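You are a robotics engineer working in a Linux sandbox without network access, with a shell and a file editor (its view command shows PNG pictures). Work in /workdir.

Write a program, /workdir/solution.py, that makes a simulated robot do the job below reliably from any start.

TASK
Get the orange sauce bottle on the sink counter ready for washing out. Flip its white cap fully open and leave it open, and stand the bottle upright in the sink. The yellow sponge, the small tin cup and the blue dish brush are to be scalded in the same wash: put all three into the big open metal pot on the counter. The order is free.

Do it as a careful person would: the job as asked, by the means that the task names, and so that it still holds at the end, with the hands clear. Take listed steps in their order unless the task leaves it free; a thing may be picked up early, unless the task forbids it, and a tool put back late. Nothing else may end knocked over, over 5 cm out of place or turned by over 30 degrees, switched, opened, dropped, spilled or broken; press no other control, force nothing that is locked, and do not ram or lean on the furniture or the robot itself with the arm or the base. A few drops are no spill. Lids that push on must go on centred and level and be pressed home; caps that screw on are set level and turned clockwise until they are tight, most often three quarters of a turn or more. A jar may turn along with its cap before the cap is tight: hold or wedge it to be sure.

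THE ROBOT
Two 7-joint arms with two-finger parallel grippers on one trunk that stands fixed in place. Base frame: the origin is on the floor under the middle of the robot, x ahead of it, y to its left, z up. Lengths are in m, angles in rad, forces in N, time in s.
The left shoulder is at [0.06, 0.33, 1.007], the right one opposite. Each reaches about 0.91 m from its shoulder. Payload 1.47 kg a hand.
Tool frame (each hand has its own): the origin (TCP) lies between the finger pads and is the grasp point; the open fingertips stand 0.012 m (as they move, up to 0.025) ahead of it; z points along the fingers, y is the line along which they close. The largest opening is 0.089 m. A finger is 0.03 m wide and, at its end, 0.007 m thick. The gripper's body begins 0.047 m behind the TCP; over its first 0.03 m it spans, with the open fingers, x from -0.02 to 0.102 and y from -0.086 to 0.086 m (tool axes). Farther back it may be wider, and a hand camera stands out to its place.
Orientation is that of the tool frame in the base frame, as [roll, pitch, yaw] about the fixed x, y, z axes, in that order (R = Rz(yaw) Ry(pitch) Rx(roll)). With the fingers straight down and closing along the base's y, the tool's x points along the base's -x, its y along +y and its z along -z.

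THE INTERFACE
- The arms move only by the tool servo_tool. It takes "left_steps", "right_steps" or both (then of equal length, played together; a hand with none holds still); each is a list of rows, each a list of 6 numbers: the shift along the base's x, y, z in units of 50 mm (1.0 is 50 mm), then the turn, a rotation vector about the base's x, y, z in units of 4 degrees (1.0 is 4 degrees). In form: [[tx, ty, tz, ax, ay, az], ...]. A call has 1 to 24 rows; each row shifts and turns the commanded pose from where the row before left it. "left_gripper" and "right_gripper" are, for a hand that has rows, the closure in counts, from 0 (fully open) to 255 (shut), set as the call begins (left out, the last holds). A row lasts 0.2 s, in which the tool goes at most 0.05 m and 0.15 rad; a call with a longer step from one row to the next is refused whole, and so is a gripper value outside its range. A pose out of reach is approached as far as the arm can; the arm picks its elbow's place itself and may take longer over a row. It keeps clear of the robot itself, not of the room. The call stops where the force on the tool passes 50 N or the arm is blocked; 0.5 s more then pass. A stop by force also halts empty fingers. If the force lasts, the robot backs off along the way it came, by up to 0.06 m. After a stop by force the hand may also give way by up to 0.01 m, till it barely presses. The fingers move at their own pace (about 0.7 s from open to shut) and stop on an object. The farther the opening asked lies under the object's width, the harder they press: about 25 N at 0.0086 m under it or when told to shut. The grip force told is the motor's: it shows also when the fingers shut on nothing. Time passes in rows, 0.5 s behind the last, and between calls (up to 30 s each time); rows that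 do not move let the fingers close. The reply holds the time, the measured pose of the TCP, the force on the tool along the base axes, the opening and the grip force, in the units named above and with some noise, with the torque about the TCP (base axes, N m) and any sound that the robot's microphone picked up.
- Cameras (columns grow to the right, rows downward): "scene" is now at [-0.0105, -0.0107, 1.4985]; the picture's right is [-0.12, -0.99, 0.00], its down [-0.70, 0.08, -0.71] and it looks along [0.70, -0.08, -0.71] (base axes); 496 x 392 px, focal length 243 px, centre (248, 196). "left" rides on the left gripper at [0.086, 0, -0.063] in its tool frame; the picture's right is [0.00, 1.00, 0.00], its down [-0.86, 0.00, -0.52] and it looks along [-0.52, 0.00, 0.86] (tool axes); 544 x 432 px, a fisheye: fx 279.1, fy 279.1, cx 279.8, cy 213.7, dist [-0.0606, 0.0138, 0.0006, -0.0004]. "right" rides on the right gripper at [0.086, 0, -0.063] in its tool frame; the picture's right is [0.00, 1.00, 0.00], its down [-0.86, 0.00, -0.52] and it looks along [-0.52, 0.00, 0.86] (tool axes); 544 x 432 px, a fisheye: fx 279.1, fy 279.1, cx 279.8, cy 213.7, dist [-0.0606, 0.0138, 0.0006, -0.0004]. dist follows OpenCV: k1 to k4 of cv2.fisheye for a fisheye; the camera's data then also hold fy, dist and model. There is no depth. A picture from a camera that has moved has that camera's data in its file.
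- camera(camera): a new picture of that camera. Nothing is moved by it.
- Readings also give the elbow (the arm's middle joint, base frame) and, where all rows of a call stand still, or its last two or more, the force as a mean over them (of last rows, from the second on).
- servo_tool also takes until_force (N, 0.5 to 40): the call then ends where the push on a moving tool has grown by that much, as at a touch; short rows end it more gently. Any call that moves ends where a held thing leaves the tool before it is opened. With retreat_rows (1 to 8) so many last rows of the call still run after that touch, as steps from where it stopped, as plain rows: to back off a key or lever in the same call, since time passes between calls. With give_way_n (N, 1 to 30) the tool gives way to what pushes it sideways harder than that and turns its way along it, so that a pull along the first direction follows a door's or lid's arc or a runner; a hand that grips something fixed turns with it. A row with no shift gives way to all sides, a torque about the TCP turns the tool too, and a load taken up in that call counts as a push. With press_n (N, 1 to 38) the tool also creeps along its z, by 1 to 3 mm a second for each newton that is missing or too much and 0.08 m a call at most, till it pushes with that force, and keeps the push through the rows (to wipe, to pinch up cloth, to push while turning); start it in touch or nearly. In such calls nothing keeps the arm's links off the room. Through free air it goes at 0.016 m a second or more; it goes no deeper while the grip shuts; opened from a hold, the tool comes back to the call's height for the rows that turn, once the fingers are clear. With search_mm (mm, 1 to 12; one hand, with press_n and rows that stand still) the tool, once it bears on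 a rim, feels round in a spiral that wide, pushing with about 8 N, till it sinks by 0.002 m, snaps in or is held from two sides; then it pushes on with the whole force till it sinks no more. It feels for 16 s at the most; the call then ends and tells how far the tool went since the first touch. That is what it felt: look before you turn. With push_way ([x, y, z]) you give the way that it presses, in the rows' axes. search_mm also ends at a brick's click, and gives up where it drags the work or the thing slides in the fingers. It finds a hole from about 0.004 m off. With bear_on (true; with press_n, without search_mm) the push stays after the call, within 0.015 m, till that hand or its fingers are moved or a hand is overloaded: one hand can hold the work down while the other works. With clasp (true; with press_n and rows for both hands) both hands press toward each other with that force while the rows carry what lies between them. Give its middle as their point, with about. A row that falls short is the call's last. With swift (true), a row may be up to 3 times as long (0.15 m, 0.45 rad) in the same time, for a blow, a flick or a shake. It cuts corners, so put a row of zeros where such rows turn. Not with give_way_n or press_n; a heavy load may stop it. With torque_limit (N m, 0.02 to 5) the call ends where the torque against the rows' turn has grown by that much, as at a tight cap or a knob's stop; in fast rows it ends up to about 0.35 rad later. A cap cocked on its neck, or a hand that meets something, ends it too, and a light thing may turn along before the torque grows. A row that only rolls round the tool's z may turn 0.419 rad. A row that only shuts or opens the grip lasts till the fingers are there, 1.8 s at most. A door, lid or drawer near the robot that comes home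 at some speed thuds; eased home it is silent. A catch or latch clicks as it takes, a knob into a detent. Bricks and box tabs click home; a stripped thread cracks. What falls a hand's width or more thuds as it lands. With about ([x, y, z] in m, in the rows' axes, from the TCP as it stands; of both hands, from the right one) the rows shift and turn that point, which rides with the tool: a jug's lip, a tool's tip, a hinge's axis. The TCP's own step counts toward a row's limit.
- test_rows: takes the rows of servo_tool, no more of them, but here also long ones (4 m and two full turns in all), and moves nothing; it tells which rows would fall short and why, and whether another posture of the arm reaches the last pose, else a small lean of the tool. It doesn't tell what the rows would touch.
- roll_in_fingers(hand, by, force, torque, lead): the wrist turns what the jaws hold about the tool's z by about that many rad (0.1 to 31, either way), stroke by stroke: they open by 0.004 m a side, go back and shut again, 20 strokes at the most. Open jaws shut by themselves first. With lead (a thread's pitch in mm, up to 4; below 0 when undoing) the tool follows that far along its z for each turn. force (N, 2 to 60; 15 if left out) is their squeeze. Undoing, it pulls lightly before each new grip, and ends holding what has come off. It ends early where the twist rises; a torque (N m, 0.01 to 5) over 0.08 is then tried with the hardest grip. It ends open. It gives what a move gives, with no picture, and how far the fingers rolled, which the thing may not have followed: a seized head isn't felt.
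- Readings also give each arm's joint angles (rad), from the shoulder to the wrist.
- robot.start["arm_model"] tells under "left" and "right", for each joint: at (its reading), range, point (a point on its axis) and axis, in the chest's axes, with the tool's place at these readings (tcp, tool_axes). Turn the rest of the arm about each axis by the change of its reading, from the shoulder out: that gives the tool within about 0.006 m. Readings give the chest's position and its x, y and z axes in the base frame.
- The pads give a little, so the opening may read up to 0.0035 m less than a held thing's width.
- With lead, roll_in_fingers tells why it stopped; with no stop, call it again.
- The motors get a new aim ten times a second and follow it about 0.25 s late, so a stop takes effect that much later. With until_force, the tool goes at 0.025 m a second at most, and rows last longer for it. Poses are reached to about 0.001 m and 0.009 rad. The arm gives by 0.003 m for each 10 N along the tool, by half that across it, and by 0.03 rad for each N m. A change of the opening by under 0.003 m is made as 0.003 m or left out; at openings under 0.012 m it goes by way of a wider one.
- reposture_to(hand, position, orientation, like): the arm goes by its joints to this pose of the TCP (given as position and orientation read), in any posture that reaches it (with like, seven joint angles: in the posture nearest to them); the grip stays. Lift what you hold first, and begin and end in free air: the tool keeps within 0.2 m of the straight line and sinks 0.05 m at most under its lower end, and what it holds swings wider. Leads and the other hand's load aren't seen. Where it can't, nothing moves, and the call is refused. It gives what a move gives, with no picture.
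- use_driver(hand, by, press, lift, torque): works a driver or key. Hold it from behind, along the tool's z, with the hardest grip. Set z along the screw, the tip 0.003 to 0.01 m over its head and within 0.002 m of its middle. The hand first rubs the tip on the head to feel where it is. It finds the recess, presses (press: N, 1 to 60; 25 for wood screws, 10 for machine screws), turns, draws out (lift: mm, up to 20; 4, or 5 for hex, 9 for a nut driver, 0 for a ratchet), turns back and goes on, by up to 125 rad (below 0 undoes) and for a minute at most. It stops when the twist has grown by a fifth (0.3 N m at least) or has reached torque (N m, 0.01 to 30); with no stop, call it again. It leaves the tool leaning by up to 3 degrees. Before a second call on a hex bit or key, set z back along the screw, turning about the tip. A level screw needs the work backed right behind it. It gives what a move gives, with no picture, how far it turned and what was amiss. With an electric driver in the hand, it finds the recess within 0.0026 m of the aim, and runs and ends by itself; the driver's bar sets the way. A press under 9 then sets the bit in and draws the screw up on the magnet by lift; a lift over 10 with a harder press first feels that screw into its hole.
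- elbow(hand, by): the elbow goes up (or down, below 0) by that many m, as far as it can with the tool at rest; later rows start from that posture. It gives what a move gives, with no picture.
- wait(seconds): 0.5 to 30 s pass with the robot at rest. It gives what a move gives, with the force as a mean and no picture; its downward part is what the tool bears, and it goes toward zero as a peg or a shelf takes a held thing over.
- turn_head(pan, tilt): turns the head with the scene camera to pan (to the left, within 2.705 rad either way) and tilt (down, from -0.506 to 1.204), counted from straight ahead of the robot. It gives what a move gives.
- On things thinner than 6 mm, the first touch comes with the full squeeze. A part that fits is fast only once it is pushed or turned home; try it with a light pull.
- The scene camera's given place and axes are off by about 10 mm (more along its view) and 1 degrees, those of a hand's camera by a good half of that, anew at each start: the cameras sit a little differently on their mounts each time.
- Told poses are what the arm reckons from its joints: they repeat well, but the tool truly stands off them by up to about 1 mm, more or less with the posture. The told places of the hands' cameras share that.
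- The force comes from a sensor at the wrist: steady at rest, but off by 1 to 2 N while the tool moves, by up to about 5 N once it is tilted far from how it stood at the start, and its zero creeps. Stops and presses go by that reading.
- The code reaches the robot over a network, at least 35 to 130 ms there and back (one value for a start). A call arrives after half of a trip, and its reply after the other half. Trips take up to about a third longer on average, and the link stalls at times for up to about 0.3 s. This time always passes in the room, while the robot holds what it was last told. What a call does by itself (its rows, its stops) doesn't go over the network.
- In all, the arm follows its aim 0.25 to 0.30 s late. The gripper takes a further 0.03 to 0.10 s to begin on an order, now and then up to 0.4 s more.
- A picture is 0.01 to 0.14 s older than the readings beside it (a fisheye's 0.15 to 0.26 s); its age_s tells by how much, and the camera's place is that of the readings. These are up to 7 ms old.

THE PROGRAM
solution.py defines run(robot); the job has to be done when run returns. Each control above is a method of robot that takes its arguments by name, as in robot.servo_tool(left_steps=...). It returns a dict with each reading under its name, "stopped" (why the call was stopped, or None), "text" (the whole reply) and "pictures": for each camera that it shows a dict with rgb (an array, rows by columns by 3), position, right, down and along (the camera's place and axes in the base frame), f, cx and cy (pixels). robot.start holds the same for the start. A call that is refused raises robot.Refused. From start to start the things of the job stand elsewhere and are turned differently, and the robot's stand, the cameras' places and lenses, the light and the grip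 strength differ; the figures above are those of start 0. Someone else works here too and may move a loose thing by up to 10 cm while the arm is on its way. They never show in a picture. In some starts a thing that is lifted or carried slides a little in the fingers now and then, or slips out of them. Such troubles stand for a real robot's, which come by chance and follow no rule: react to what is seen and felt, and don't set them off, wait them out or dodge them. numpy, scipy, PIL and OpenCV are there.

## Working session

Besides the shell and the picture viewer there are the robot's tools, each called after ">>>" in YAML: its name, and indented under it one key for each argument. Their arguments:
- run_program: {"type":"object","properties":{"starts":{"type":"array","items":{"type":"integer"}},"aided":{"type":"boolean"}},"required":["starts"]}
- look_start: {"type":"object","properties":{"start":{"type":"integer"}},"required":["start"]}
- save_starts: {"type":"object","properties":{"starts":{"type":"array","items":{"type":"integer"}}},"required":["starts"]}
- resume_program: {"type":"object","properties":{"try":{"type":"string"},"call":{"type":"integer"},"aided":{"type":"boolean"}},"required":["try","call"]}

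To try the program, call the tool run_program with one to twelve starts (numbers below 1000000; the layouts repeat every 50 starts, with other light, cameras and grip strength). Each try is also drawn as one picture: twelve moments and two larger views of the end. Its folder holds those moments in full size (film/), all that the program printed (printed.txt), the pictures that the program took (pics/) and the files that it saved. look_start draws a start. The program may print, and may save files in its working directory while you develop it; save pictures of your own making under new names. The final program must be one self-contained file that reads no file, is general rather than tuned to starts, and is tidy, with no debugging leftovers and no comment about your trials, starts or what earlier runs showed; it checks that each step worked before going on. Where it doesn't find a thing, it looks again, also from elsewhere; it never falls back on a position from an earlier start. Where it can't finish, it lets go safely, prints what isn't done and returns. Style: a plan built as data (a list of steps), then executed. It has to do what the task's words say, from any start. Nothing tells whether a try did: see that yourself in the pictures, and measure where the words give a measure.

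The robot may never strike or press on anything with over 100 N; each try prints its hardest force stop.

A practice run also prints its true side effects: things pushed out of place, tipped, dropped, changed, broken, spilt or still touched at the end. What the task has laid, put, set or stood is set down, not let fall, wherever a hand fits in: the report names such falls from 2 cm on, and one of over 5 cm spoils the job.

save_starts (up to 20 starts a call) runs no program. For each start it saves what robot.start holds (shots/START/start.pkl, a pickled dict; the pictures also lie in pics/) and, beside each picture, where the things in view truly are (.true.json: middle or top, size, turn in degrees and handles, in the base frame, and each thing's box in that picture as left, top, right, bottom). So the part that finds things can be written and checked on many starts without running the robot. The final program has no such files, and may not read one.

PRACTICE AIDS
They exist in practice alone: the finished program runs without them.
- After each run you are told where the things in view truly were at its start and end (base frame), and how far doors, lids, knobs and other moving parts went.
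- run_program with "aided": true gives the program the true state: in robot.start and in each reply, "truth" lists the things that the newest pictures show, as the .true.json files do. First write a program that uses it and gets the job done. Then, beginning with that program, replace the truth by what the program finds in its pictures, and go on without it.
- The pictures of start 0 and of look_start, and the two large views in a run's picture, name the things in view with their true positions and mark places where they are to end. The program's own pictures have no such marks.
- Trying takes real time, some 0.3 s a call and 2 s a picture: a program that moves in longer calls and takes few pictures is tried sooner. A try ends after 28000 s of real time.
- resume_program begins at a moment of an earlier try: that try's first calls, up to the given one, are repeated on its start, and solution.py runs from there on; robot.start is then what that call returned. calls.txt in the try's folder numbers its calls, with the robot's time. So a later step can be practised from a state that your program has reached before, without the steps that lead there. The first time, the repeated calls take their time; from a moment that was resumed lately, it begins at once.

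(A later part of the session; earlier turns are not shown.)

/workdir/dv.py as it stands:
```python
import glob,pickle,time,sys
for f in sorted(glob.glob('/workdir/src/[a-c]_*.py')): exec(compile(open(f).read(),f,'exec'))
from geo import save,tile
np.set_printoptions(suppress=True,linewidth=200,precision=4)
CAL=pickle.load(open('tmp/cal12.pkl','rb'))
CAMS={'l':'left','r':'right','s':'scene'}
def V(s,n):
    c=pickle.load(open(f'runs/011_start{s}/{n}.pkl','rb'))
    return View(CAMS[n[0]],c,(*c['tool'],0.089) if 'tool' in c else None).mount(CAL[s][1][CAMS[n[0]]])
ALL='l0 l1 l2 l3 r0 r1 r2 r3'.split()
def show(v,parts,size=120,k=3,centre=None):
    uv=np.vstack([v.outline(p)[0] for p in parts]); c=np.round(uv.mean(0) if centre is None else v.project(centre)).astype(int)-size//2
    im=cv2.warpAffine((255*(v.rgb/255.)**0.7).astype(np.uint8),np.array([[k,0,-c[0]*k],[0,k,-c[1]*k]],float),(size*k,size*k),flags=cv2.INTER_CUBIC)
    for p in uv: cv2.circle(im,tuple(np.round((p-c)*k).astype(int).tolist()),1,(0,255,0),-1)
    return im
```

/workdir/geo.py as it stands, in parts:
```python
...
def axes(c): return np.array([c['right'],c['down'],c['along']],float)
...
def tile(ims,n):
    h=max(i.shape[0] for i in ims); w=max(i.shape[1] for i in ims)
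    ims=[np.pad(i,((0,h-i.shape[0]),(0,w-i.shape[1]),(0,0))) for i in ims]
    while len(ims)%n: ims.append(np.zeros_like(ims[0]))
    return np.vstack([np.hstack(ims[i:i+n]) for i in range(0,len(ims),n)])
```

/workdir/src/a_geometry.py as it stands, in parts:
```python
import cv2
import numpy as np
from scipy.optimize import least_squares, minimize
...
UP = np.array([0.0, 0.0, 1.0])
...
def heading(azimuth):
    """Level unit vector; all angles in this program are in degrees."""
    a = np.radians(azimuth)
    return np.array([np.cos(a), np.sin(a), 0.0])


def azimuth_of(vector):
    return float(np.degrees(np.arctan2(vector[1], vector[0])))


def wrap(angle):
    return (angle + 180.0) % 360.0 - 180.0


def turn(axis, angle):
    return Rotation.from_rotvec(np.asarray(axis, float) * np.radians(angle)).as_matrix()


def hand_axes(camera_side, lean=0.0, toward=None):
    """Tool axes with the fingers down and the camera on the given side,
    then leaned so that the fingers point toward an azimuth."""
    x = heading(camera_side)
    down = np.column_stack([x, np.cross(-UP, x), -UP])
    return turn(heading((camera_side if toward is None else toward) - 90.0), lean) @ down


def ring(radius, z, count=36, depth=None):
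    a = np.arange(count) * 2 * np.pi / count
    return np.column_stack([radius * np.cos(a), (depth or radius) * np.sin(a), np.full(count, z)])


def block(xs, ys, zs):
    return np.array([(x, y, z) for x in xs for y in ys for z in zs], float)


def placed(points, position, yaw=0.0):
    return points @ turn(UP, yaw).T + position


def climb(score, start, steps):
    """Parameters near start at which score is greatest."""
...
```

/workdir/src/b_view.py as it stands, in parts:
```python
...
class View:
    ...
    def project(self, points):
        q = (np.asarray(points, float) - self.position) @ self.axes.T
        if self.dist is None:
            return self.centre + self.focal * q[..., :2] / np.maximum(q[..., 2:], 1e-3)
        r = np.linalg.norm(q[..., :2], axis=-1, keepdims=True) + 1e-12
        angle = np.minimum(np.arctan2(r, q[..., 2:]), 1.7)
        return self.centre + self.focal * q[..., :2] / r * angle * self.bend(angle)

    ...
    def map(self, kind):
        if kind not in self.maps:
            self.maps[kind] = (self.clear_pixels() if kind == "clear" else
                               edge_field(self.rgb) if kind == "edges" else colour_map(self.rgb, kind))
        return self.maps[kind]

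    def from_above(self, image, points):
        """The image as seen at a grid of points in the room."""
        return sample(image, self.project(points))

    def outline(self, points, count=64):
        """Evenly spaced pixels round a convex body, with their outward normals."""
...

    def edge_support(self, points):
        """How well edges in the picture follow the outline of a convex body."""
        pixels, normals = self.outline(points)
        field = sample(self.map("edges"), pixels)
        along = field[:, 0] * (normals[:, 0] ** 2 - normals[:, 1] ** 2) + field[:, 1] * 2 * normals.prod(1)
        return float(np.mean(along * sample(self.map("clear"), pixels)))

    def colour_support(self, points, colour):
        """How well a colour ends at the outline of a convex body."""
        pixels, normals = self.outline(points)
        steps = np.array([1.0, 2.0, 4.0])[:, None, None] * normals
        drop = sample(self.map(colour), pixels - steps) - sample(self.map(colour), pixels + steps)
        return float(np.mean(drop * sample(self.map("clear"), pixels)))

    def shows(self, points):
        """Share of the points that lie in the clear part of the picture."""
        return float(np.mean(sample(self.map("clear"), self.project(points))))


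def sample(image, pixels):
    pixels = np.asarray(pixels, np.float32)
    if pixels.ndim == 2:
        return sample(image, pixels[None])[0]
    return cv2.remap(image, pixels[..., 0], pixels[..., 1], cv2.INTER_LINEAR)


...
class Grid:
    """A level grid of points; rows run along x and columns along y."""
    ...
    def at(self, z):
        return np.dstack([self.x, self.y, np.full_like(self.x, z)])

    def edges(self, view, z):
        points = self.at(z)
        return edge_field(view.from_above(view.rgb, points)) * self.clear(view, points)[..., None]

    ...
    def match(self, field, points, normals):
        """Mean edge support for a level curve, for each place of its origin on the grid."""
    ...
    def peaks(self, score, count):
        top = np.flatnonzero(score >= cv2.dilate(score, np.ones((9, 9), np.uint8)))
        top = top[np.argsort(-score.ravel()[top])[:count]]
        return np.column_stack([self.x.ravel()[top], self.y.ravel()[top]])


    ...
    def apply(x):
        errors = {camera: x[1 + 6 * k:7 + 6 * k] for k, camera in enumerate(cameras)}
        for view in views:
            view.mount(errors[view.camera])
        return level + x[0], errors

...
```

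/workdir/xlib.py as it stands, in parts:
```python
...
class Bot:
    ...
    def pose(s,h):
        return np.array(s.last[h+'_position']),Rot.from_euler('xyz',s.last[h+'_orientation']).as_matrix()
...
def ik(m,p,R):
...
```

```bash
cd /workdir; cat > e2.py <<'E'
from dv import *
import xlib
M=xlib.MODEL
for off in ((0,0),(.05,.1),(0,-.05),(-.1,.05),(-.05,-.05),(-.1,-.05)):
    W=np.array([0.717-0.19+off[0],-0.275+0.28+off[1],0.83])
    for az in (-45,-65):
        o=[]
        for h,p,R in (('left',W+0.11*UP,hand_axes(az,86)),('left',W+0.11*UP-0.09*heading(az),hand_axes(az,86)),('right',W+0.18*UP-0.045*heading(az+90),hand_axes(az+90,75)),('right',W+0.25*UP+0.02*heading(az+90),hand_axes(az+90,50))):
            q,e=xlib.ik(M[h],p,R); o.append(np.round(q[1:],1).tolist()+[round(e,3)])
        print(off,az,*o)
E
python e2.py | sed 's/np.float64//g'
```

```text
(0, 0) -45 [0.6, -0.0, 2.4, -0.3, -1.4, 0.0, (0.0)] [0.6, 0.2, 2.7, -0.4, -1.6, -0.1, (0.0)] [0.1, 0.0, 2.6, -0.5, -1.0, 0.2, (0.0)] [-0.1, -0.0, 2.2, 0.6, 0.2, -0.6, (0.0)]
(0, 0) -65 [0.7, -0.0, 2.2, -0.9, -1.4, 0.2, (0.0)] [0.6, -0.0, 2.4, -1.1, -1.5, 0.1, (0.0)] [0.1, -0.0, 2.6, 0.5, -1.0, -0.2, (0.0)] [-0.1, 0.0, 2.2, -0.6, 0.2, 0.7, (0.0)]
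(0.05, 0.1) -45 [0.6, -0.0, 2.3, -0.7, -1.4, 0.1, (0.0)] [0.6, -0.0, 2.6, -0.8, -1.5, -0.0, (0.0)] [0.3, 0.0, 2.3, -0.2, -0.8, 0.1, (0.0)] [0.2, 0.0, 1.8, 0.3, 0.2, -0.3, (0.0)]
(0.05, 0.1) -65 [0.8, -0.0, 2.0, -1.2, -1.4, 0.3, (0.0)] [0.7, -0.0, 2.1, -1.4, -1.5, 0.3, (0.0)] [0.4, -0.0, 2.2, 0.7, -0.9, -0.3, (0.0)] [0.3, -0.0, 1.8, -0.7, 0.3, 0.8, (0.0)]
(0, -0.05) -45 [0.7, -0.0, 2.3, -0.2, -1.3, 0.0, (0.0)] [0.6, -0.0, 2.6, -0.2, -1.5, -0.0, (0.0)] [0.1, 0.0, 2.7, -0.7, -1.0, 0.2, (0.0)] [-0.2, -0.0, 2.3, 0.7, 0.2, -0.8, (0.0)]
(0, -0.05) -65 [0.7, -0.0, 2.1, -0.8, -1.3, 0.2, (0.0)] [0.6, -0.0, 2.4, -1.0, -1.4, 0.1, (0.0)] [0.0, -0.0, 2.8, 0.3, -1.0, -0.1, (0.0)] [-0.2, 0.0, 2.3, -0.4, 0.1, 0.5, (0.0)]
(-0.1, 0.05) -45 [0.7, 0.7, 2.8, -0.3, -1.6, -0.4, (0.0)] [0.9, 0.8, 3.1, -0.6, -1.6, -0.8, (0.012)] [-0.0, 0.0, 2.8, 0.1, -1.0, -0.0, (0.0)] [-0.2, 0.0, 2.4, -0.1, 0.1, 0.1, (0.0)]
(-0.1, 0.05) -65 [0.6, -0.0, 2.6, -0.9, -1.5, -0.0, (0.0)] [0.5, -0.0, 2.8, -1.3, -1.6, -0.2, (0.0)] [0.1, -0.0, 2.6, 1.0, -1.1, -0.3, (0.0)] [-0.2, 0.0, 2.3, -0.9, 0.4, 1.1, (0.0)]
(-0.05, -0.05) -45 [0.6, -0.0, 2.5, -0.1, -1.4, 0.0, (0.0)] [0.8, 0.9, 2.8, -0.2, -1.6, -0.6, (0.0)] [-0.0, -0.0, 2.9, -0.6, -1.0, 0.2, (0.0)] [-0.3, -0.0, 2.4, 0.6, 0.2, -0.7, (0.0)]
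(-0.05, -0.05) -65 [0.7, -0.0, 2.3, -0.7, -1.4, 0.1, (0.0)] [0.6, -0.0, 2.6, -0.9, -1.5, 0.0, (0.0)] [-0.1, 0.0, 2.9, 0.5, -1.0, -0.2, (0.0)] [-0.3, 0.0, 2.4, -0.5, 0.2, 0.6, (0.0)]
(-0.1, -0.05) -45 [0.6, 0.0, 2.6, 0.0, -1.5, 0.0, (0.0)] [1.7, -1.3, 2.9, 0.2, -1.6, 1.7, (0.0)] [-0.2, -0.0, 3.0, -0.5, -1.0, 0.1, (0.0)] [-0.5, -0.0, 2.6, 0.4, 0.2, -0.4, (0.0)]
(-0.1, -0.05) -65 [0.6, -0.0, 2.5, -0.6, -1.5, 0.0, (0.0)] [0.5, 0.1, 2.7, -0.8, -1.6, -0.1, (0.0)] [-0.1, 0.0, 3.0, 0.8, -1.1, -0.2, (0.0)] [-0.5, 0.0, 2.5, -0.6, 0.2, 0.7, (0.0)]
```

```bash
cd /workdir; cat > src/c_find.py <<'E'


# ---------------------------------------------------------------- the things

BASIN = np.array([0.148, 0.198])                            # half sizes of the sink's opening
BASIN_DEPTH = 0.127
FRONT, BACK, RIGHT, LEFT = -0.259, 0.239, -0.289, 0.872     # counter edges, from the sink's middle
POT_RADIUS, POT_HEIGHT, POT_FLOOR = 0.120, 0.182, 0.004
CAP_RADIUS, CAP_BOTTOM, CAP_TOP = 0.020, 0.180, 0.2045
HINGE = np.array([-CAP_RADIUS, 0.0, 0.194])                 # the thumb tab points along +x
LID_STOP = 120.0


def oval(half_x, half_y, z, power=2.7):
    unit = ring(1.0, 0.0, 32)[:, :2]
    unit /= (np.abs(unit) ** power).sum(1, keepdims=True) ** (1 / power)
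    return np.column_stack([unit * (half_x, half_y), np.full(len(unit), z)])


def knob(x, z, radius):
    return np.vstack([ring(radius, z, 16), ring(0.6 * radius, z + 0.006, 8),
                      ring(0.6 * radius, z - 0.006, 8)]) + (x, 0, 0)


def lid(angle):
    """Lid and thumb tab, opened by an angle."""
    swing = turn((0, -1, 0), angle)
    return [(part - HINGE) @ swing.T + HINGE for part in (
        np.vstack([ring(CAP_RADIUS, HINGE[2]), ring(CAP_RADIUS, CAP_TOP)]),
        block((0.018, 0.025), (-0.0075, 0.0075), (0.195, 0.199)))]


@dataclass
class Shape:
    parts: list             # convex pieces, standing on z = 0
    colour: str             # None for bare metal
    level: float            # height at which it is searched for
    size: float             # radius over which its colour is gathered
    turns: tuple            # first guesses of its turn, from the long axis of its colour
    posts: list             # x, y, radius and height of upright cylinders that cover it
    sure: float             # support from which it counts as found


SHAPES = {
    "sponge": Shape([block((-0.044, 0.044), (-0.030, 0.030), (0.0, 0.026))], "yellow", 0.015, 0.06, (0, 60, 120),
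                    [(x, 0, 0.038, 0.03) for x in (-0.018, 0.018)], 0.30),
    "cup": Shape([np.vstack([ring(0.0398, 0), ring(0.0385, 0.047), ring(0.0357, 0.0535), ring(0.029, 0.0562)])],
                 None, 0.03, 0.04, (0,), [(0, 0, 0.04, 0.057)], 0.42),
    "brush": Shape([np.vstack([knob(-0.111, 0.006, 0.0114), knob(-0.027, 0.018, 0.011)]),
                    np.vstack([knob(-0.027, 0.018, 0.011), knob(0.032, 0.031, 0.0085)]),
                    np.vstack([knob(0.032, 0.031, 0.0085), knob(0.084, 0.031, 0.008)]),
                    knob(0.099, 0.030, 0.021)], "blue", 0.02, 0.25, (0, 180),
                   [(x, 0, 0.014, 0.04) for x in np.arange(-0.11, 0.08, 0.02)] + [(0.099, 0, 0.027, 0.04)], 0.30),
    "bottle": Shape([np.vstack([oval(0.0255, 0.0403, 0.004), oval(0.0253, 0.0402, 0.119), oval(0.0242, 0.0384, 0.135),
                                oval(0.0194, 0.022, 0.164, 2.2), ring(0.015, 0.175)]),
                     np.vstack([ring(CAP_RADIUS, CAP_BOTTOM), ring(CAP_RADIUS, HINGE[2])])], "orange", 0.145, 0.04,
                    (0, 45, 90, 135), [(0, y, 0.028, 0.16) for y in (-0.015, 0.015)] + [(0, 0, 0.026, 0.207)], 0.30),
}


@dataclass
class Thing:
    name: str
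    position: np.ndarray    # middle of its underside
    yaw: float
    lid_angle: float = 0.0

    def parts(self):
        return [placed(part, self.position, self.yaw) for part in SHAPES[self.name].parts]

    def points(self):
        return np.vstack(self.parts())

    def posts(self):
        posts = np.array(SHAPES[self.name].posts + [(-0.035, 0, 0.022, 0.24)] * (self.lid_angle > 0))
        feet = placed(posts[:, :3] * (1, 1, 0), self.position, self.yaw)
        return np.column_stack([feet[:, :2], posts[:, 2], feet[:, 2] + posts[:, 3]])

    def support(self, views):
        """How well the pictures show the thing in this place: about 0.5 if they do, 0 if not."""
        colour, parts = SHAPES[self.name].colour, self.parts()
        if self.name == "bottle":
            cap = np.vstack([parts[1], placed(lid(0)[0], self.position)]) if self.lid_angle == 0 else parts[1]
            scores = [(v.colour_support(parts[0], colour) + v.edge_support(parts[0]) + v.edge_support(cap)) / 3
                      for v in views]
        elif colour:
            scores = [np.mean([v.colour_support(part, colour) for part in parts]) for v in views]
        else:
            scores = [v.edge_support(parts[0]) for v in views]
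        return float(np.mean(scores))

    def fitted(self, views, step=0.003):
        """The same thing, shifted and turned to where the pictures show it best."""
        def moved(q):
            return replace(self, position=np.r_[q[:2], self.position[2]], yaw=wrap(q[2]) if len(q) > 2 else 0.0)
        count = 2 if self.name == "cup" else 3
        return moved(climb(lambda q: moved(q).support(views),
                           np.r_[self.position[:2], self.yaw][:count], (step, step, 1000 * step)[:count]))

    def certainty(self, views):
        """Support, counted over the part of the thing that the pictures can show."""
        return self.support(views) / max(0.5, np.mean([view.shows(self.points()) for view in views]))


def find_sink(views, level):
    """The middle of the sink's opening, from its outline and the edges of the counter."""
    grid = Grid((0.25, 1.15), (-0.8, 0.8), 0.002)
    circle = ring(1.0, 0.0, 500)[:, :2]
    unit = circle / (circle ** 4).sum(1, keepdims=True) ** 0.25
    normals = unit ** 3 / BASIN
    points, normals = [unit * BASIN], [normals / np.linalg.norm(normals, axis=1, keepdims=True)]
    for start, end, normal in (((FRONT, RIGHT), (FRONT, 0.4), (1, 0)), ((BACK, RIGHT), (BACK, 0.4), (1, 0)),
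                               ((FRONT, RIGHT), (BACK, RIGHT), (0, 1))):
        points.append(np.linspace(start, end, 120))
        normals.append(np.tile(normal, (120, 1)))
    score = grid.match(sum(grid.edges(view, level) for view in views), np.vstack(points), np.vstack(normals))
    return np.r_[grid.peaks(score, 1)[0], level] if score.max() > 0.25 * len(views) else None


def find_pot(views, grid, level):
    """The middle of the pot's underside, from its bright rim."""
    rim = ring(POT_RADIUS, POT_HEIGHT, 300)
    score = grid.match(sum(grid.edges(view, level + POT_HEIGHT) for view in views), rim, rim / POT_RADIUS)
    borders = [ring(POT_RADIUS + half, POT_HEIGHT, 60) for half in (-0.002, 0.002)]

    def support(xy):
        return np.mean([view.edge_support(border + (*xy, level)) for view in views for border in borders])

    best = climb(support, grid.peaks(score, 1)[0], (0.002, 0.002))
    return np.r_[best, level] if support(best) > 0.2 else None


def first_guesses(name, views, grid, level):
    """Places and turns where the thing may stand on a level surface."""
    shape = SHAPES[name]
    if shape.colour is None:
        score = sum(grid.match(sum(grid.edges(view, level + z) for view in views), ring(r, 0, 120), ring(1, 0, 120))
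                    for z, r in ((0.003, 0.0395), (0.05, 0.038)))
        return [(xy, 0.0) for xy in grid.peaks(score, 15)]
    points = grid.at(level + shape.level)
    clear = np.array([grid.clear(view, points) for view in views])
    share = (clear * [view.from_above(view.map(shape.colour), points) for view in views]).sum(0) / (clear.sum(0) + 0.3)
    smooth = cv2.GaussianBlur(share, (0, 0), 5)
    guesses = []
    for peak in grid.peaks(smooth * (smooth > 0.1) - (smooth <= 0.1), 6):
        weights = share ** 2 * (np.hypot(grid.x - peak[0], grid.y - peak[1]) < shape.size)
        if weights.sum() > 30:
            spots, weights = points[..., :2].reshape(-1, 2), weights.ravel()
            middle = np.average(spots, 0, weights)
            axis = azimuth_of(np.linalg.eigh(np.cov(spots.T, aweights=weights))[1][:, 1])
            if all(np.linalg.norm(middle - other) > 0.015 for other, _ in guesses):
                guesses += [(middle, axis + angle) for angle in shape.turns]
    return guesses


def find_thing(name, views, grid, level, lid_angle=0.0):
    fits = [Thing(name, np.r_[xy, level], yaw, lid_angle).fitted(views, 0.005)
            for xy, yaw in first_guesses(name, views, grid, level)]
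    best = max(fits, key=lambda thing: thing.support(views), default=None)
    return best if best and best.certainty(views) > SHAPES[name].sure else None


def tab_support(bottle, views):
    """How much better the shut cap's outline fits with a thumb tab on the side of bottle.yaw than without."""
    disc, tab = (placed(part, bottle.position, bottle.yaw) for part in lid(0))
    cap = np.vstack([disc, bottle.parts()[1]])
    total = 0.0
    for view in views:
        for part, other, sign, count in ((tab, cap, 1, 32), (cap, tab, -1, 128)):
            pixels, normals = view.outline(part, count)
            hull = cv2.convexHull(view.project(other).astype(np.float32))
            depth = np.array([cv2.pointPolygonTest(hull, tuple(pixel), True) for pixel in pixels.tolist()])
            total += sign * view.edges_along(pixels, normals)[sign * depth < -1.5].sum()
    return total / len(views)
E
python - <<'E'
s=open('src/b_view.py').read()
a=s.index('    def edge_support(self, points):'); b=s.index('    def colour_support')
s=s[:a]+'''    def edges_along(self, pixels, normals):
        field = sample(self.map("edges"), pixels)
        along = field[:, 0] * (normals[:, 0] ** 2 - normals[:, 1] ** 2) + field[:, 1] * 2 * normals.prod(1)
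        return along * sample(self.map("clear"), pixels)

    def edge_support(self, points):
        """How well edges in the picture follow the outline of a convex body."""
        return float(np.mean(self.edges_along(*self.outline(points))))

'''+s[b:]
open('src/b_view.py','w').write(s)
s=open('src/a_geometry.py').read()
s=s.replace("import cv2\n","from dataclasses import dataclass, replace\n\nimport cv2\n",1)
s=s.replace('''def ring(radius, z, count=36, depth=None):
    a = np.arange(count) * 2 * np.pi / count
    return np.column_stack([radius * np.cos(a), (depth or radius) * np.sin(a), np.full(count, z)])''','''def ring(radius, z, count=36):
    a = np.arange(count) * 2 * np.pi / count
    return np.column_stack([radius * np.cos(a), radius * np.sin(a), np.full(count, float(z))])''')
open('src/a_geometry.py','w').write(s)
E
cat > e1.py <<'E'
from dv import *
TH={}
for s in range(12):
    vs=[V(s,n) for n in ALL]; z=CAL[s][0]; t=time.time()
    S=find_sink(vs,z); g=Grid((S[0]+FRONT,S[0]+BACK),(S[1]+RIGHT,S[1]+LEFT),0.002); P=find_pot(vs,g,z)
    o=f'{s} pot {(P-S)[:2]}'; TH[s]={'sink':S,'pot':P}
    for n,k in (('sponge',[4,5,7,3]),('cup',[0,1]),('brush',[5,6,2,3]),('bottle',[0,1,2,6])):
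        w=[vs[i] for i in k]; th=find_thing(n,w,g,z); TH[s][n]=None if th is None else (th.position,th.yaw)
        o+=f' {n} '+('None' if th is None else f'{np.round((th.position-S)[:2],3)} {th.yaw:.0f} c{th.certainty(w):.2f}')
    o+=' tab %.1f %.1f'%(tab_support(th,vs[1:3]),tab_support(replace(th,yaw=th.yaw+180),vs[1:3]))
    print(o,round(time.time()-t))
pickle.dump(TH,open('tmp/things.pkl','wb'))
E
python e1.py
```

```text
0 pot [0.0081 0.3579] sponge [-0.186 -0.218] 60 c0.77 cup [-0.159  0.359] 0 c0.58 brush [-0.229  0.315] 85 c0.71 bottle [-0.186  0.503] -91 c0.66 tab 0.0 0.0 6
1 pot [0.0077 0.3603] sponge [-0.185 -0.221] 62 c0.69 cup [-0.028  0.544] 0 c0.62 brush [-0.207  0.271] 90 c0.70 bottle [-0.22   0.459] 171 c0.72 tab -4.6 -10.2 5
2 pot [0.0081 0.36  ] sponge [-0.187 -0.22 ] 58 c0.73 cup [-0.026  0.544] 0 c0.61 brush [-0.207  0.273] 90 c0.79 bottle [-0.221  0.513] -175 c0.73 tab -13.2 -0.2 5
3 pot [0.0087 0.3585] sponge [-0.186 -0.217] 60 c0.73 cup [-0.025  0.541] 0 c0.63 brush [-0.206  0.272] 90 c0.71 bottle [-0.224  0.476] -175 c0.76 tab 5.7 -7.2 5
4 pot [0.0073 0.3607] sponge [-0.188 -0.217] 60 c0.71 cup [-0.03   0.542] 0 c0.56 brush [-0.225  0.285] -87 c0.71 bottle [-0.189  0.506] -90 c0.81 tab 1.4 -1.3 5
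5 pot [0.0075 0.3605] sponge [-0.185 -0.218] 59 c0.79 cup [-0.027  0.542] 0 c0.62 brush [-0.215  0.281] 91 c0.72 bottle [-0.189  0.504] -90 c0.66 tab 0.0 0.5 5
6 pot [0.0085 0.3599] sponge [-0.186 -0.218] 60 c0.66 cup [-0.025  0.544] 0 c0.72 brush [-0.206  0.274] 90 c0.71 bottle [-0.222  0.486] 172 c0.72 tab -12.9 2.8 5
7 pot [0.0066 0.3613] sponge [-0.188 -0.22 ] 58 c0.64 cup [-0.028  0.543] 0 c0.68 brush [-0.207  0.273] 90 c0.78 bottle [-0.232  0.468] 176 c0.79 tab 3.2 -6.2 5
8 pot [0.0076 0.3616] sponge [-0.187 -0.219] 60 c0.80 cup [-0.027  0.545] 0 c0.60 brush [-0.208  0.273] 90 c0.66 bottle [-0.228  0.499] -177 c0.80 tab -10.7 1.7 5
9 pot [0.0085 0.359 ] sponge [-0.187 -0.218] 60 c0.73 cup [-0.026  0.542] 0 c0.59 brush [-0.207  0.271] 90 c0.54 bottle [-0.226  0.486] -175 c0.82 tab -7.7 5.8 4
10 pot [0.0071 0.361 ] sponge [-0.185 -0.218] 61 c0.69 cup [-0.028  0.544] 0 c0.60 brush [-0.216  0.32 ] 91 c0.64 bottle [-0.189  0.506] -88 c0.65 tab 0.0 0.0 5
11 pot [0.0107 0.359 ] sponge [-0.187 -0.217] 59 c0.78 cup [-0.028  0.543] 0 c0.63 brush [-0.208  0.272] 90 c0.65 bottle [-0.227  0.48 ] 167 c0.71 tab -14.4 1.9 4
```

```bash
cd /workdir; python - <<'E'
s=open('src/c_find.py').read()
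a=s.index('def find_thing('); b=s.index('def tab_support')
s=s[:a]+s[b:]
open('src/c_find.py','w').write(s)
E
cat > src/d_room.py <<'E'


# ---------------------------------------------------------------- the arms as bodies

SHOULDERS = {"left": np.array([0.06, 0.33, 1.007]), "right": np.array([0.06, -0.33, 1.007])}
UPPER_ARM, FOREARM, REACH = 0.298, 0.351, 0.640
OPEN = 0.0888
CAMERA = np.array([0.086, 0.0, -0.063])


@dataclass
class Pose:
    position: np.ndarray
    axes: np.ndarray

    def shifted(self, shift):
        return Pose(self.position + shift, self.axes)

    def backed(self, distance):
        return self.shifted(-distance * self.axes[:, 2])

    def to_room(self, points):
        return points @ self.axes.T + self.position

    def to_tool(self, points):
        return (points - self.position) @ self.axes

    def lean(self):
        """The turn that leans fingers pointing straight down into this pose."""
        axis = np.cross(-UP, self.axes[:, 2])
        size = np.linalg.norm(axis)
        return axis / (size + 1e-12) * np.arctan2(size, -self.axes[2, 2])

    def camera_side(self):
        return azimuth_of(Rotation.from_rotvec(self.lean()).inv().apply(self.axes[:, 0].copy()))


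def outward(hand, position):
    return azimuth_of(position - SHOULDERS[hand])


def wrist_turn(hand, pose):
    """The camera's side, counted from the side away from the shoulder. The wrist can't pass 180."""
    return wrap(pose.camera_side() - outward(hand, pose.backed(0.2).position))


def between(hand, start, end, share):
    """A pose on the way from start to end, turning the way that the wrist can."""
    sweep = wrap(end.camera_side() - start.camera_side())
    sweep += 360 * round((wrist_turn(hand, end) - wrist_turn(hand, start) - sweep) / 360)
    lean = Rotation.from_rotvec(start.lean() + share * (end.lean() - start.lean())).as_matrix()
    return Pose(start.position + share * (end.position - start.position),
                lean @ hand_axes(start.camera_side() + share * sweep))


def steps_along(hand, poses, step, spin):
    """Poses no farther apart than step and spin, from after the first of the poses to the last."""
    steps = []
    for start, end in zip(poses, poses[1:]):
        angle = (np.degrees(np.linalg.norm(end.lean() - start.lean()))
                 + 2 * np.degrees(Rotation.from_matrix(hand_axes(between(hand, start, end, 0.5).camera_side())
                                                       @ hand_axes(start.camera_side()).T).magnitude()))
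        count = int(max(np.linalg.norm(end.position - start.position) / step, angle / spin)) + 1
        steps += [between(hand, start, end, (k + 1) / count) for k in range(count)]
    return steps


def wrist_of(hand, pose):
    """The wrist's middle and the forearm's direction, with the elbow up."""
    fingers, flange = pose.axes[:, 2], pose.backed(0.247).position
    inward = Rotation.from_rotvec(pose.lean()).apply(-heading(outward(hand, flange)))
    wrist = flange + 0.076 * inward
    span = wrist - SHOULDERS[hand]
    length = np.clip(np.linalg.norm(span), 0.1, UPPER_ARM + FOREARM - 1e-4)
    drop = np.arccos((FOREARM ** 2 + length ** 2 - UPPER_ARM ** 2) / (2 * FOREARM * length)) + 0.22
    slope = np.arcsin(np.clip(span[2] / length, -1, 1)) - drop
    forearm = np.cos(slope) * heading(azimuth_of(span)) + np.sin(slope) * UP
    across = -forearm + (forearm @ fingers) * fingers
    if across @ inward > 0.4:
        wrist = flange + 0.076 * across / np.linalg.norm(across)
    return wrist, forearm


def spare_reach(hand, pose):
    return REACH - np.linalg.norm(wrist_of(hand, pose)[0] - SHOULDERS[hand])


def within_reach(hand, pose, spare=0.005):
    """The pose, leaned away from the shoulder as far as the arm needs to reach it."""
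    axis = heading(outward(hand, pose.position) - 90)
    for angle in range(0, 60, 3):
        leaned = Pose(pose.position, turn(axis, angle) @ pose.axes)
        if spare_reach(hand, leaned) > spare:
            break
    return leaned


def fingertip(width):
    """How far the fingertips stand ahead of the TCP."""
    return 0.025 - 0.013 * (width / OPEN) ** 2


@lru_cache(maxsize=None)
def hand_balls(width):
    """Middles and radii of balls that cover the hand, in tool axes; the first eight are the fingertips."""
    half, tip, links = width / 2, fingertip(width), 0.052 + 0.034 * width / OPEN
    points = [block((-0.015, 0.015), (-half - 0.007, -half, half, half + 0.007), (tip,)),
              block((-0.015, 0.015), (-half - 0.014, half + 0.014), (tip - 0.03,)),
              block((-0.019, 0.019), (-half - 0.03, half + 0.03), (tip - 0.055,)),
              block((-0.02, 0.02), (-links, links), (-0.06, -0.08)),
              block((-0.03, 0.03), (-0.054, -0.02, 0.02, 0.054), (-0.05, -0.085, -0.12)),
              block((-0.038, 0.038), (-0.03, 0.0, 0.03), (-0.15,)),
              block((0.0,), (-0.054, 0.054), (-0.15,)),
              block((0.055, 0.08, 0.11), (-0.016, 0.016), (-0.06, -0.10)),
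              block((-0.06,), (-0.02, 0.02), (-0.083, -0.122))]
    points = np.vstack(points)
    return (np.vstack([points, block((0,), (0,), (-0.165, -0.21, -0.255))]),
            np.r_[np.zeros(len(points)), 0.05, 0.045, 0.045])


def arm_balls(hand, pose, width):
    points, radii = hand_balls(round(width, 3))
    wrist, forearm = wrist_of(hand, pose)
    back = np.array([0.0, 0.05, 0.10, 0.16, 0.22, 0.29])
    return (np.vstack([pose.to_room(points), wrist - np.outer(back, forearm)]),
            np.r_[radii, 0.055, 0.06, 0.06, 0.055, 0.05, 0.05])


# ---------------------------------------------------------------- the room

class Room:
    """What is known of the counter and the things on it."""

    def __init__(self, sink):
        self.sink, self.level = sink, sink[2]
        self.pot, self.things = None, {}

    def grid(self, level):
        if level < self.level - 0.05:
            return Grid(self.sink[0] + BASIN[0] * np.array([-1, 1]), self.sink[1] + BASIN[1] * np.array([-1, 1]), 0.002)
        return Grid(self.sink[0] + np.array([FRONT, BACK]), self.sink[1] + np.array([RIGHT, LEFT]), 0.002)

    def inside_basin(self, points):
        """How far level points lie inside the sink's opening."""
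        corner = np.abs(points[..., :2] - self.sink[:2]) - (BASIN - 0.09)
        return 0.09 - np.linalg.norm(np.maximum(corner, 0), axis=-1) - np.minimum(corner.max(-1), 0)

    def on_counter(self, points):
        """How far level points lie inside the edges of the counter top."""
        x, y = (points[..., :2] - self.sink[:2]).T
        return np.minimum.reduce([x - FRONT, BACK - x, y - RIGHT, LEFT - y, -self.inside_basin(points)])

    def in_pot(self, thing):
        return np.linalg.norm((thing.position - self.pot)[:2]) < POT_RADIUS

    def above_surfaces(self, points):
        """Distance from the counter top and from the sink."""
        x, _, z = (points - self.sink).T
        basin = np.minimum(self.inside_basin(points) - 0.01 + 0.15 * np.minimum(z, 0), z + BASIN_DEPTH)
        return np.maximum.reduce([z, FRONT - x, basin])

    def from_walls(self, points):
        x, y, z = (points - self.sink).T
        tap = np.maximum.reduce([-x, y + 0.08, 0.17 - z])
        return np.minimum.reduce([np.maximum(y - RIGHT, FRONT - 0.1 - x), BACK - 0.02 - x, tap])

    def from_pot(self, points, inside=False):
        radius, z = np.linalg.norm((points - self.pot)[..., :2], axis=-1), points[..., 2] - self.pot[2]
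        if inside:
            return np.maximum(POT_RADIUS - 0.003 - radius, z - POT_HEIGHT)
        handles = np.maximum(radius - 0.158, np.abs(z - 0.156) - 0.012)
        return np.minimum(np.maximum(radius - POT_RADIUS - 0.003, z - POT_HEIGHT), handles)

    def from_things(self, points, without=()):
        posts = [thing.posts() for name, thing in self.things.items() if name not in without]
        if not posts:
            return np.ones(len(points))
        posts = np.vstack(posts)
        aside = np.linalg.norm(points[:, None, :2] - posts[:, :2], axis=2) - posts[:, 2]
        return np.maximum(aside, points[:, 2:] - posts[:, 3]).min(1)

    def free_space(self, points, without=(), inside_pot=False):
        """Distance from all that stands up from the counter."""
        return np.minimum.reduce([self.from_walls(points), self.from_pot(points, inside_pot),
                                  self.from_things(points, without)])

    def clearance(self, hand, pose, width, load=None, without=(), inside_pot=False):
        """The least gap between the arm, with its load in tool axes, and anything else."""
        points, radii = arm_balls(hand, pose, width)
        gaps = [self.free_space(points, without, inside_pot) - radii, (self.above_surfaces(points) - radii)[12:]]
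        if load is not None:
            gaps.append(self.free_space(pose.to_room(load), without, inside_pot))
        return float(np.concatenate(gaps).min())

    def views_of(self, thing, views):
        """The views in which nothing known hides the thing."""
        target = thing.position + SHAPES[thing.name].level * UP
        shares = np.linspace(0.03, 1, 60)[:, None]

        def hidden(view):
            line = target + shares * (view.position - target)
            near_pot = np.linalg.norm((line - self.pot)[:, :2], axis=1) - POT_RADIUS
            wall = -near_pot if self.in_pot(thing) else near_pot
            return (np.maximum(wall, line[:, 2] - self.pot[2] - POT_HEIGHT).min() < 0.005
                    or self.from_things(line, [thing.name]).min() < 0.0 or self.above_surfaces(line).min() < 0.0)

        return [view for view in views if view.shows(thing.points()) > 0.4 and not hidden(view)]

    def find(self, name, views, levels=None):
        """The thing as the views show it, on the counter or on the floor of the sink; None if they don't."""
        known = self.things.get(name)
        best, best_score = None, 0.0
        for level in levels or (self.level, self.level - BASIN_DEPTH):
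            for xy, yaw in first_guesses(name, views, self.grid(level), level):
                thing = Thing(name, np.r_[xy, level], yaw, known.lid_angle if known else 0.0)
                usable = self.views_of(thing, views)
                if len(usable) >= 2:
                    thing = thing.fitted(usable, 0.005)
                    certainty = thing.certainty(usable)
                    score = (certainty - 0.2) * np.sqrt(len(usable))
                    if certainty > SHAPES[name].sure and score > best_score:
                        best, best_score = thing, score
        return best
E
sed -i 's/^from dataclasses import dataclass, replace$/from dataclasses import dataclass, replace\nfrom functools import lru_cache/' src/a_geometry.py
sed -i 's/\[a-c\]_/[a-d]_/' dv.py
cat > e1.py <<'E'
from dv import *
TH={}
for s in range(12):
    vs=[V(s,n) for n in ALL]; z=CAL[s][0]; t=time.time()
    S=find_sink(vs,z); room=Room(S); room.pot=P=find_pot(vs,room.grid(z),z)
    o=f'{s} pot {(P-S)[:2]}'; TH[s]={'sink':S,'pot':P}
    for n in ('bottle','brush','sponge','cup'):
        th=room.find(n,vs); TH[s][n]=None if th is None else (th.position,th.yaw)
        w=room.views_of(th,vs); room.things[n]=th
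        o+=f' {n} '+('None' if th is None else f'{np.round((th.position-S),3)} {th.yaw:.0f} c{th.certainty(w):.2f}/{len(w)}')
    print(o,round(time.time()-t))
pickle.dump(TH,open('tmp/things.pkl','wb'))
E
python e1.py
```

```text
0 pot [0.0081 0.3579] bottle [-0.186  0.503  0.   ] -91 c0.66/4 brush [-0.229  0.315  0.   ] 85 c0.62/7 sponge [-0.186 -0.218  0.   ] 60 c0.77/4 cup [ 0.05   0.006 -0.127] 0 c0.56/5 6
1 pot [0.0077 0.3603] bottle [-0.22  0.46  0.  ] 170 c0.64/2 brush [-0.207  0.272  0.   ] 90 c0.62/7 sponge [-0.185 -0.221  0.   ] 62 c0.68/5 cup [ 0.049  0.004 -0.127] 0 c0.50/6 5
2 pot [0.0081 0.36  ] bottle [-0.221  0.513  0.   ] -177 c0.76/4 brush [-0.206  0.273  0.   ] 90 c0.74/7 sponge [-0.187 -0.22   0.   ] 58 c0.73/4 cup [-0.027  0.543  0.   ] 0 c0.59/5 6
3 pot [0.0087 0.3585] bottle [-0.224  0.476  0.   ] -178 c0.73/3 brush [-0.206  0.272  0.   ] 90 c0.69/6 sponge [-0.186 -0.217  0.   ] 60 c0.73/4 cup [ 0.045  0.002 -0.127] 0 c0.61/5 5
4 pot [0.0073 0.3607] bottle [-0.189  0.506  0.   ] -90 c0.76/2 brush [-0.225  0.285  0.   ] -87 c0.63/5 sponge [-0.188 -0.218  0.   ] 61 c0.74/3 cup [ 0.044  0.003 -0.127] 0 c0.75/5 5
5 pot [0.0075 0.3605] bottle [-0.189  0.504  0.   ] -91 c0.67/6 brush [-0.215  0.281  0.   ] 91 c0.66/7 sponge [-0.185 -0.218  0.   ] 59 c0.79/4 cup [-0.029  0.542  0.   ] 0 c0.60/5 6
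6 pot [0.0085 0.3599] bottle [-0.222  0.486  0.   ] 172 c0.74/5 brush [-0.206  0.274  0.   ] 90 c0.70/7 sponge [-0.186 -0.218  0.   ] 60 c0.66/4 cup [-0.026  0.543  0.   ] 0 c0.69/4 6
7 pot [0.0066 0.3613] bottle [-0.232  0.468  0.   ] 176 c0.76/4 brush [-0.207  0.273  0.   ] 90 c0.65/6 sponge [-0.188 -0.22   0.   ] 58 c0.64/4 cup [-0.028  0.543  0.   ] 0 c0.59/3 6
8 pot [0.0076 0.3616] bottle [-0.228  0.499  0.   ] -176 c0.76/2 brush [-0.208  0.273  0.   ] 90 c0.61/7 sponge [-0.187 -0.219  0.   ] 60 c0.77/3 cup [ 0.044  0.004 -0.127] 0 c0.62/5 5
9 pot [0.0085 0.359 ] bottle [-0.226  0.485  0.   ] -175 c0.76/2 brush [-0.207  0.271  0.   ] 90 c0.48/7 sponge [-0.187 -0.218  0.   ] 60 c0.75/3 cup [ 0.046 -0.004 -0.127] 0 c0.49/5 6
10 pot [0.0071 0.361 ] bottle [-0.189  0.506  0.   ] -95 c0.66/4 brush [-0.216  0.32   0.   ] 90 c0.59/6 sponge [-0.185 -0.218  0.   ] 61 c0.69/4 cup [ 0.051  0.009 -0.127] 0 c0.57/5 6
11 pot [0.0107 0.359 ] bottle [-0.227  0.479  0.   ] 167 c0.71/5 brush [-0.208  0.272  0.   ] 90 c0.62/6 sponge [-0.187 -0.217  0.   ] 59 c0.78/4 cup [-0.029  0.543  0.   ] 0 c0.60/5 5
```

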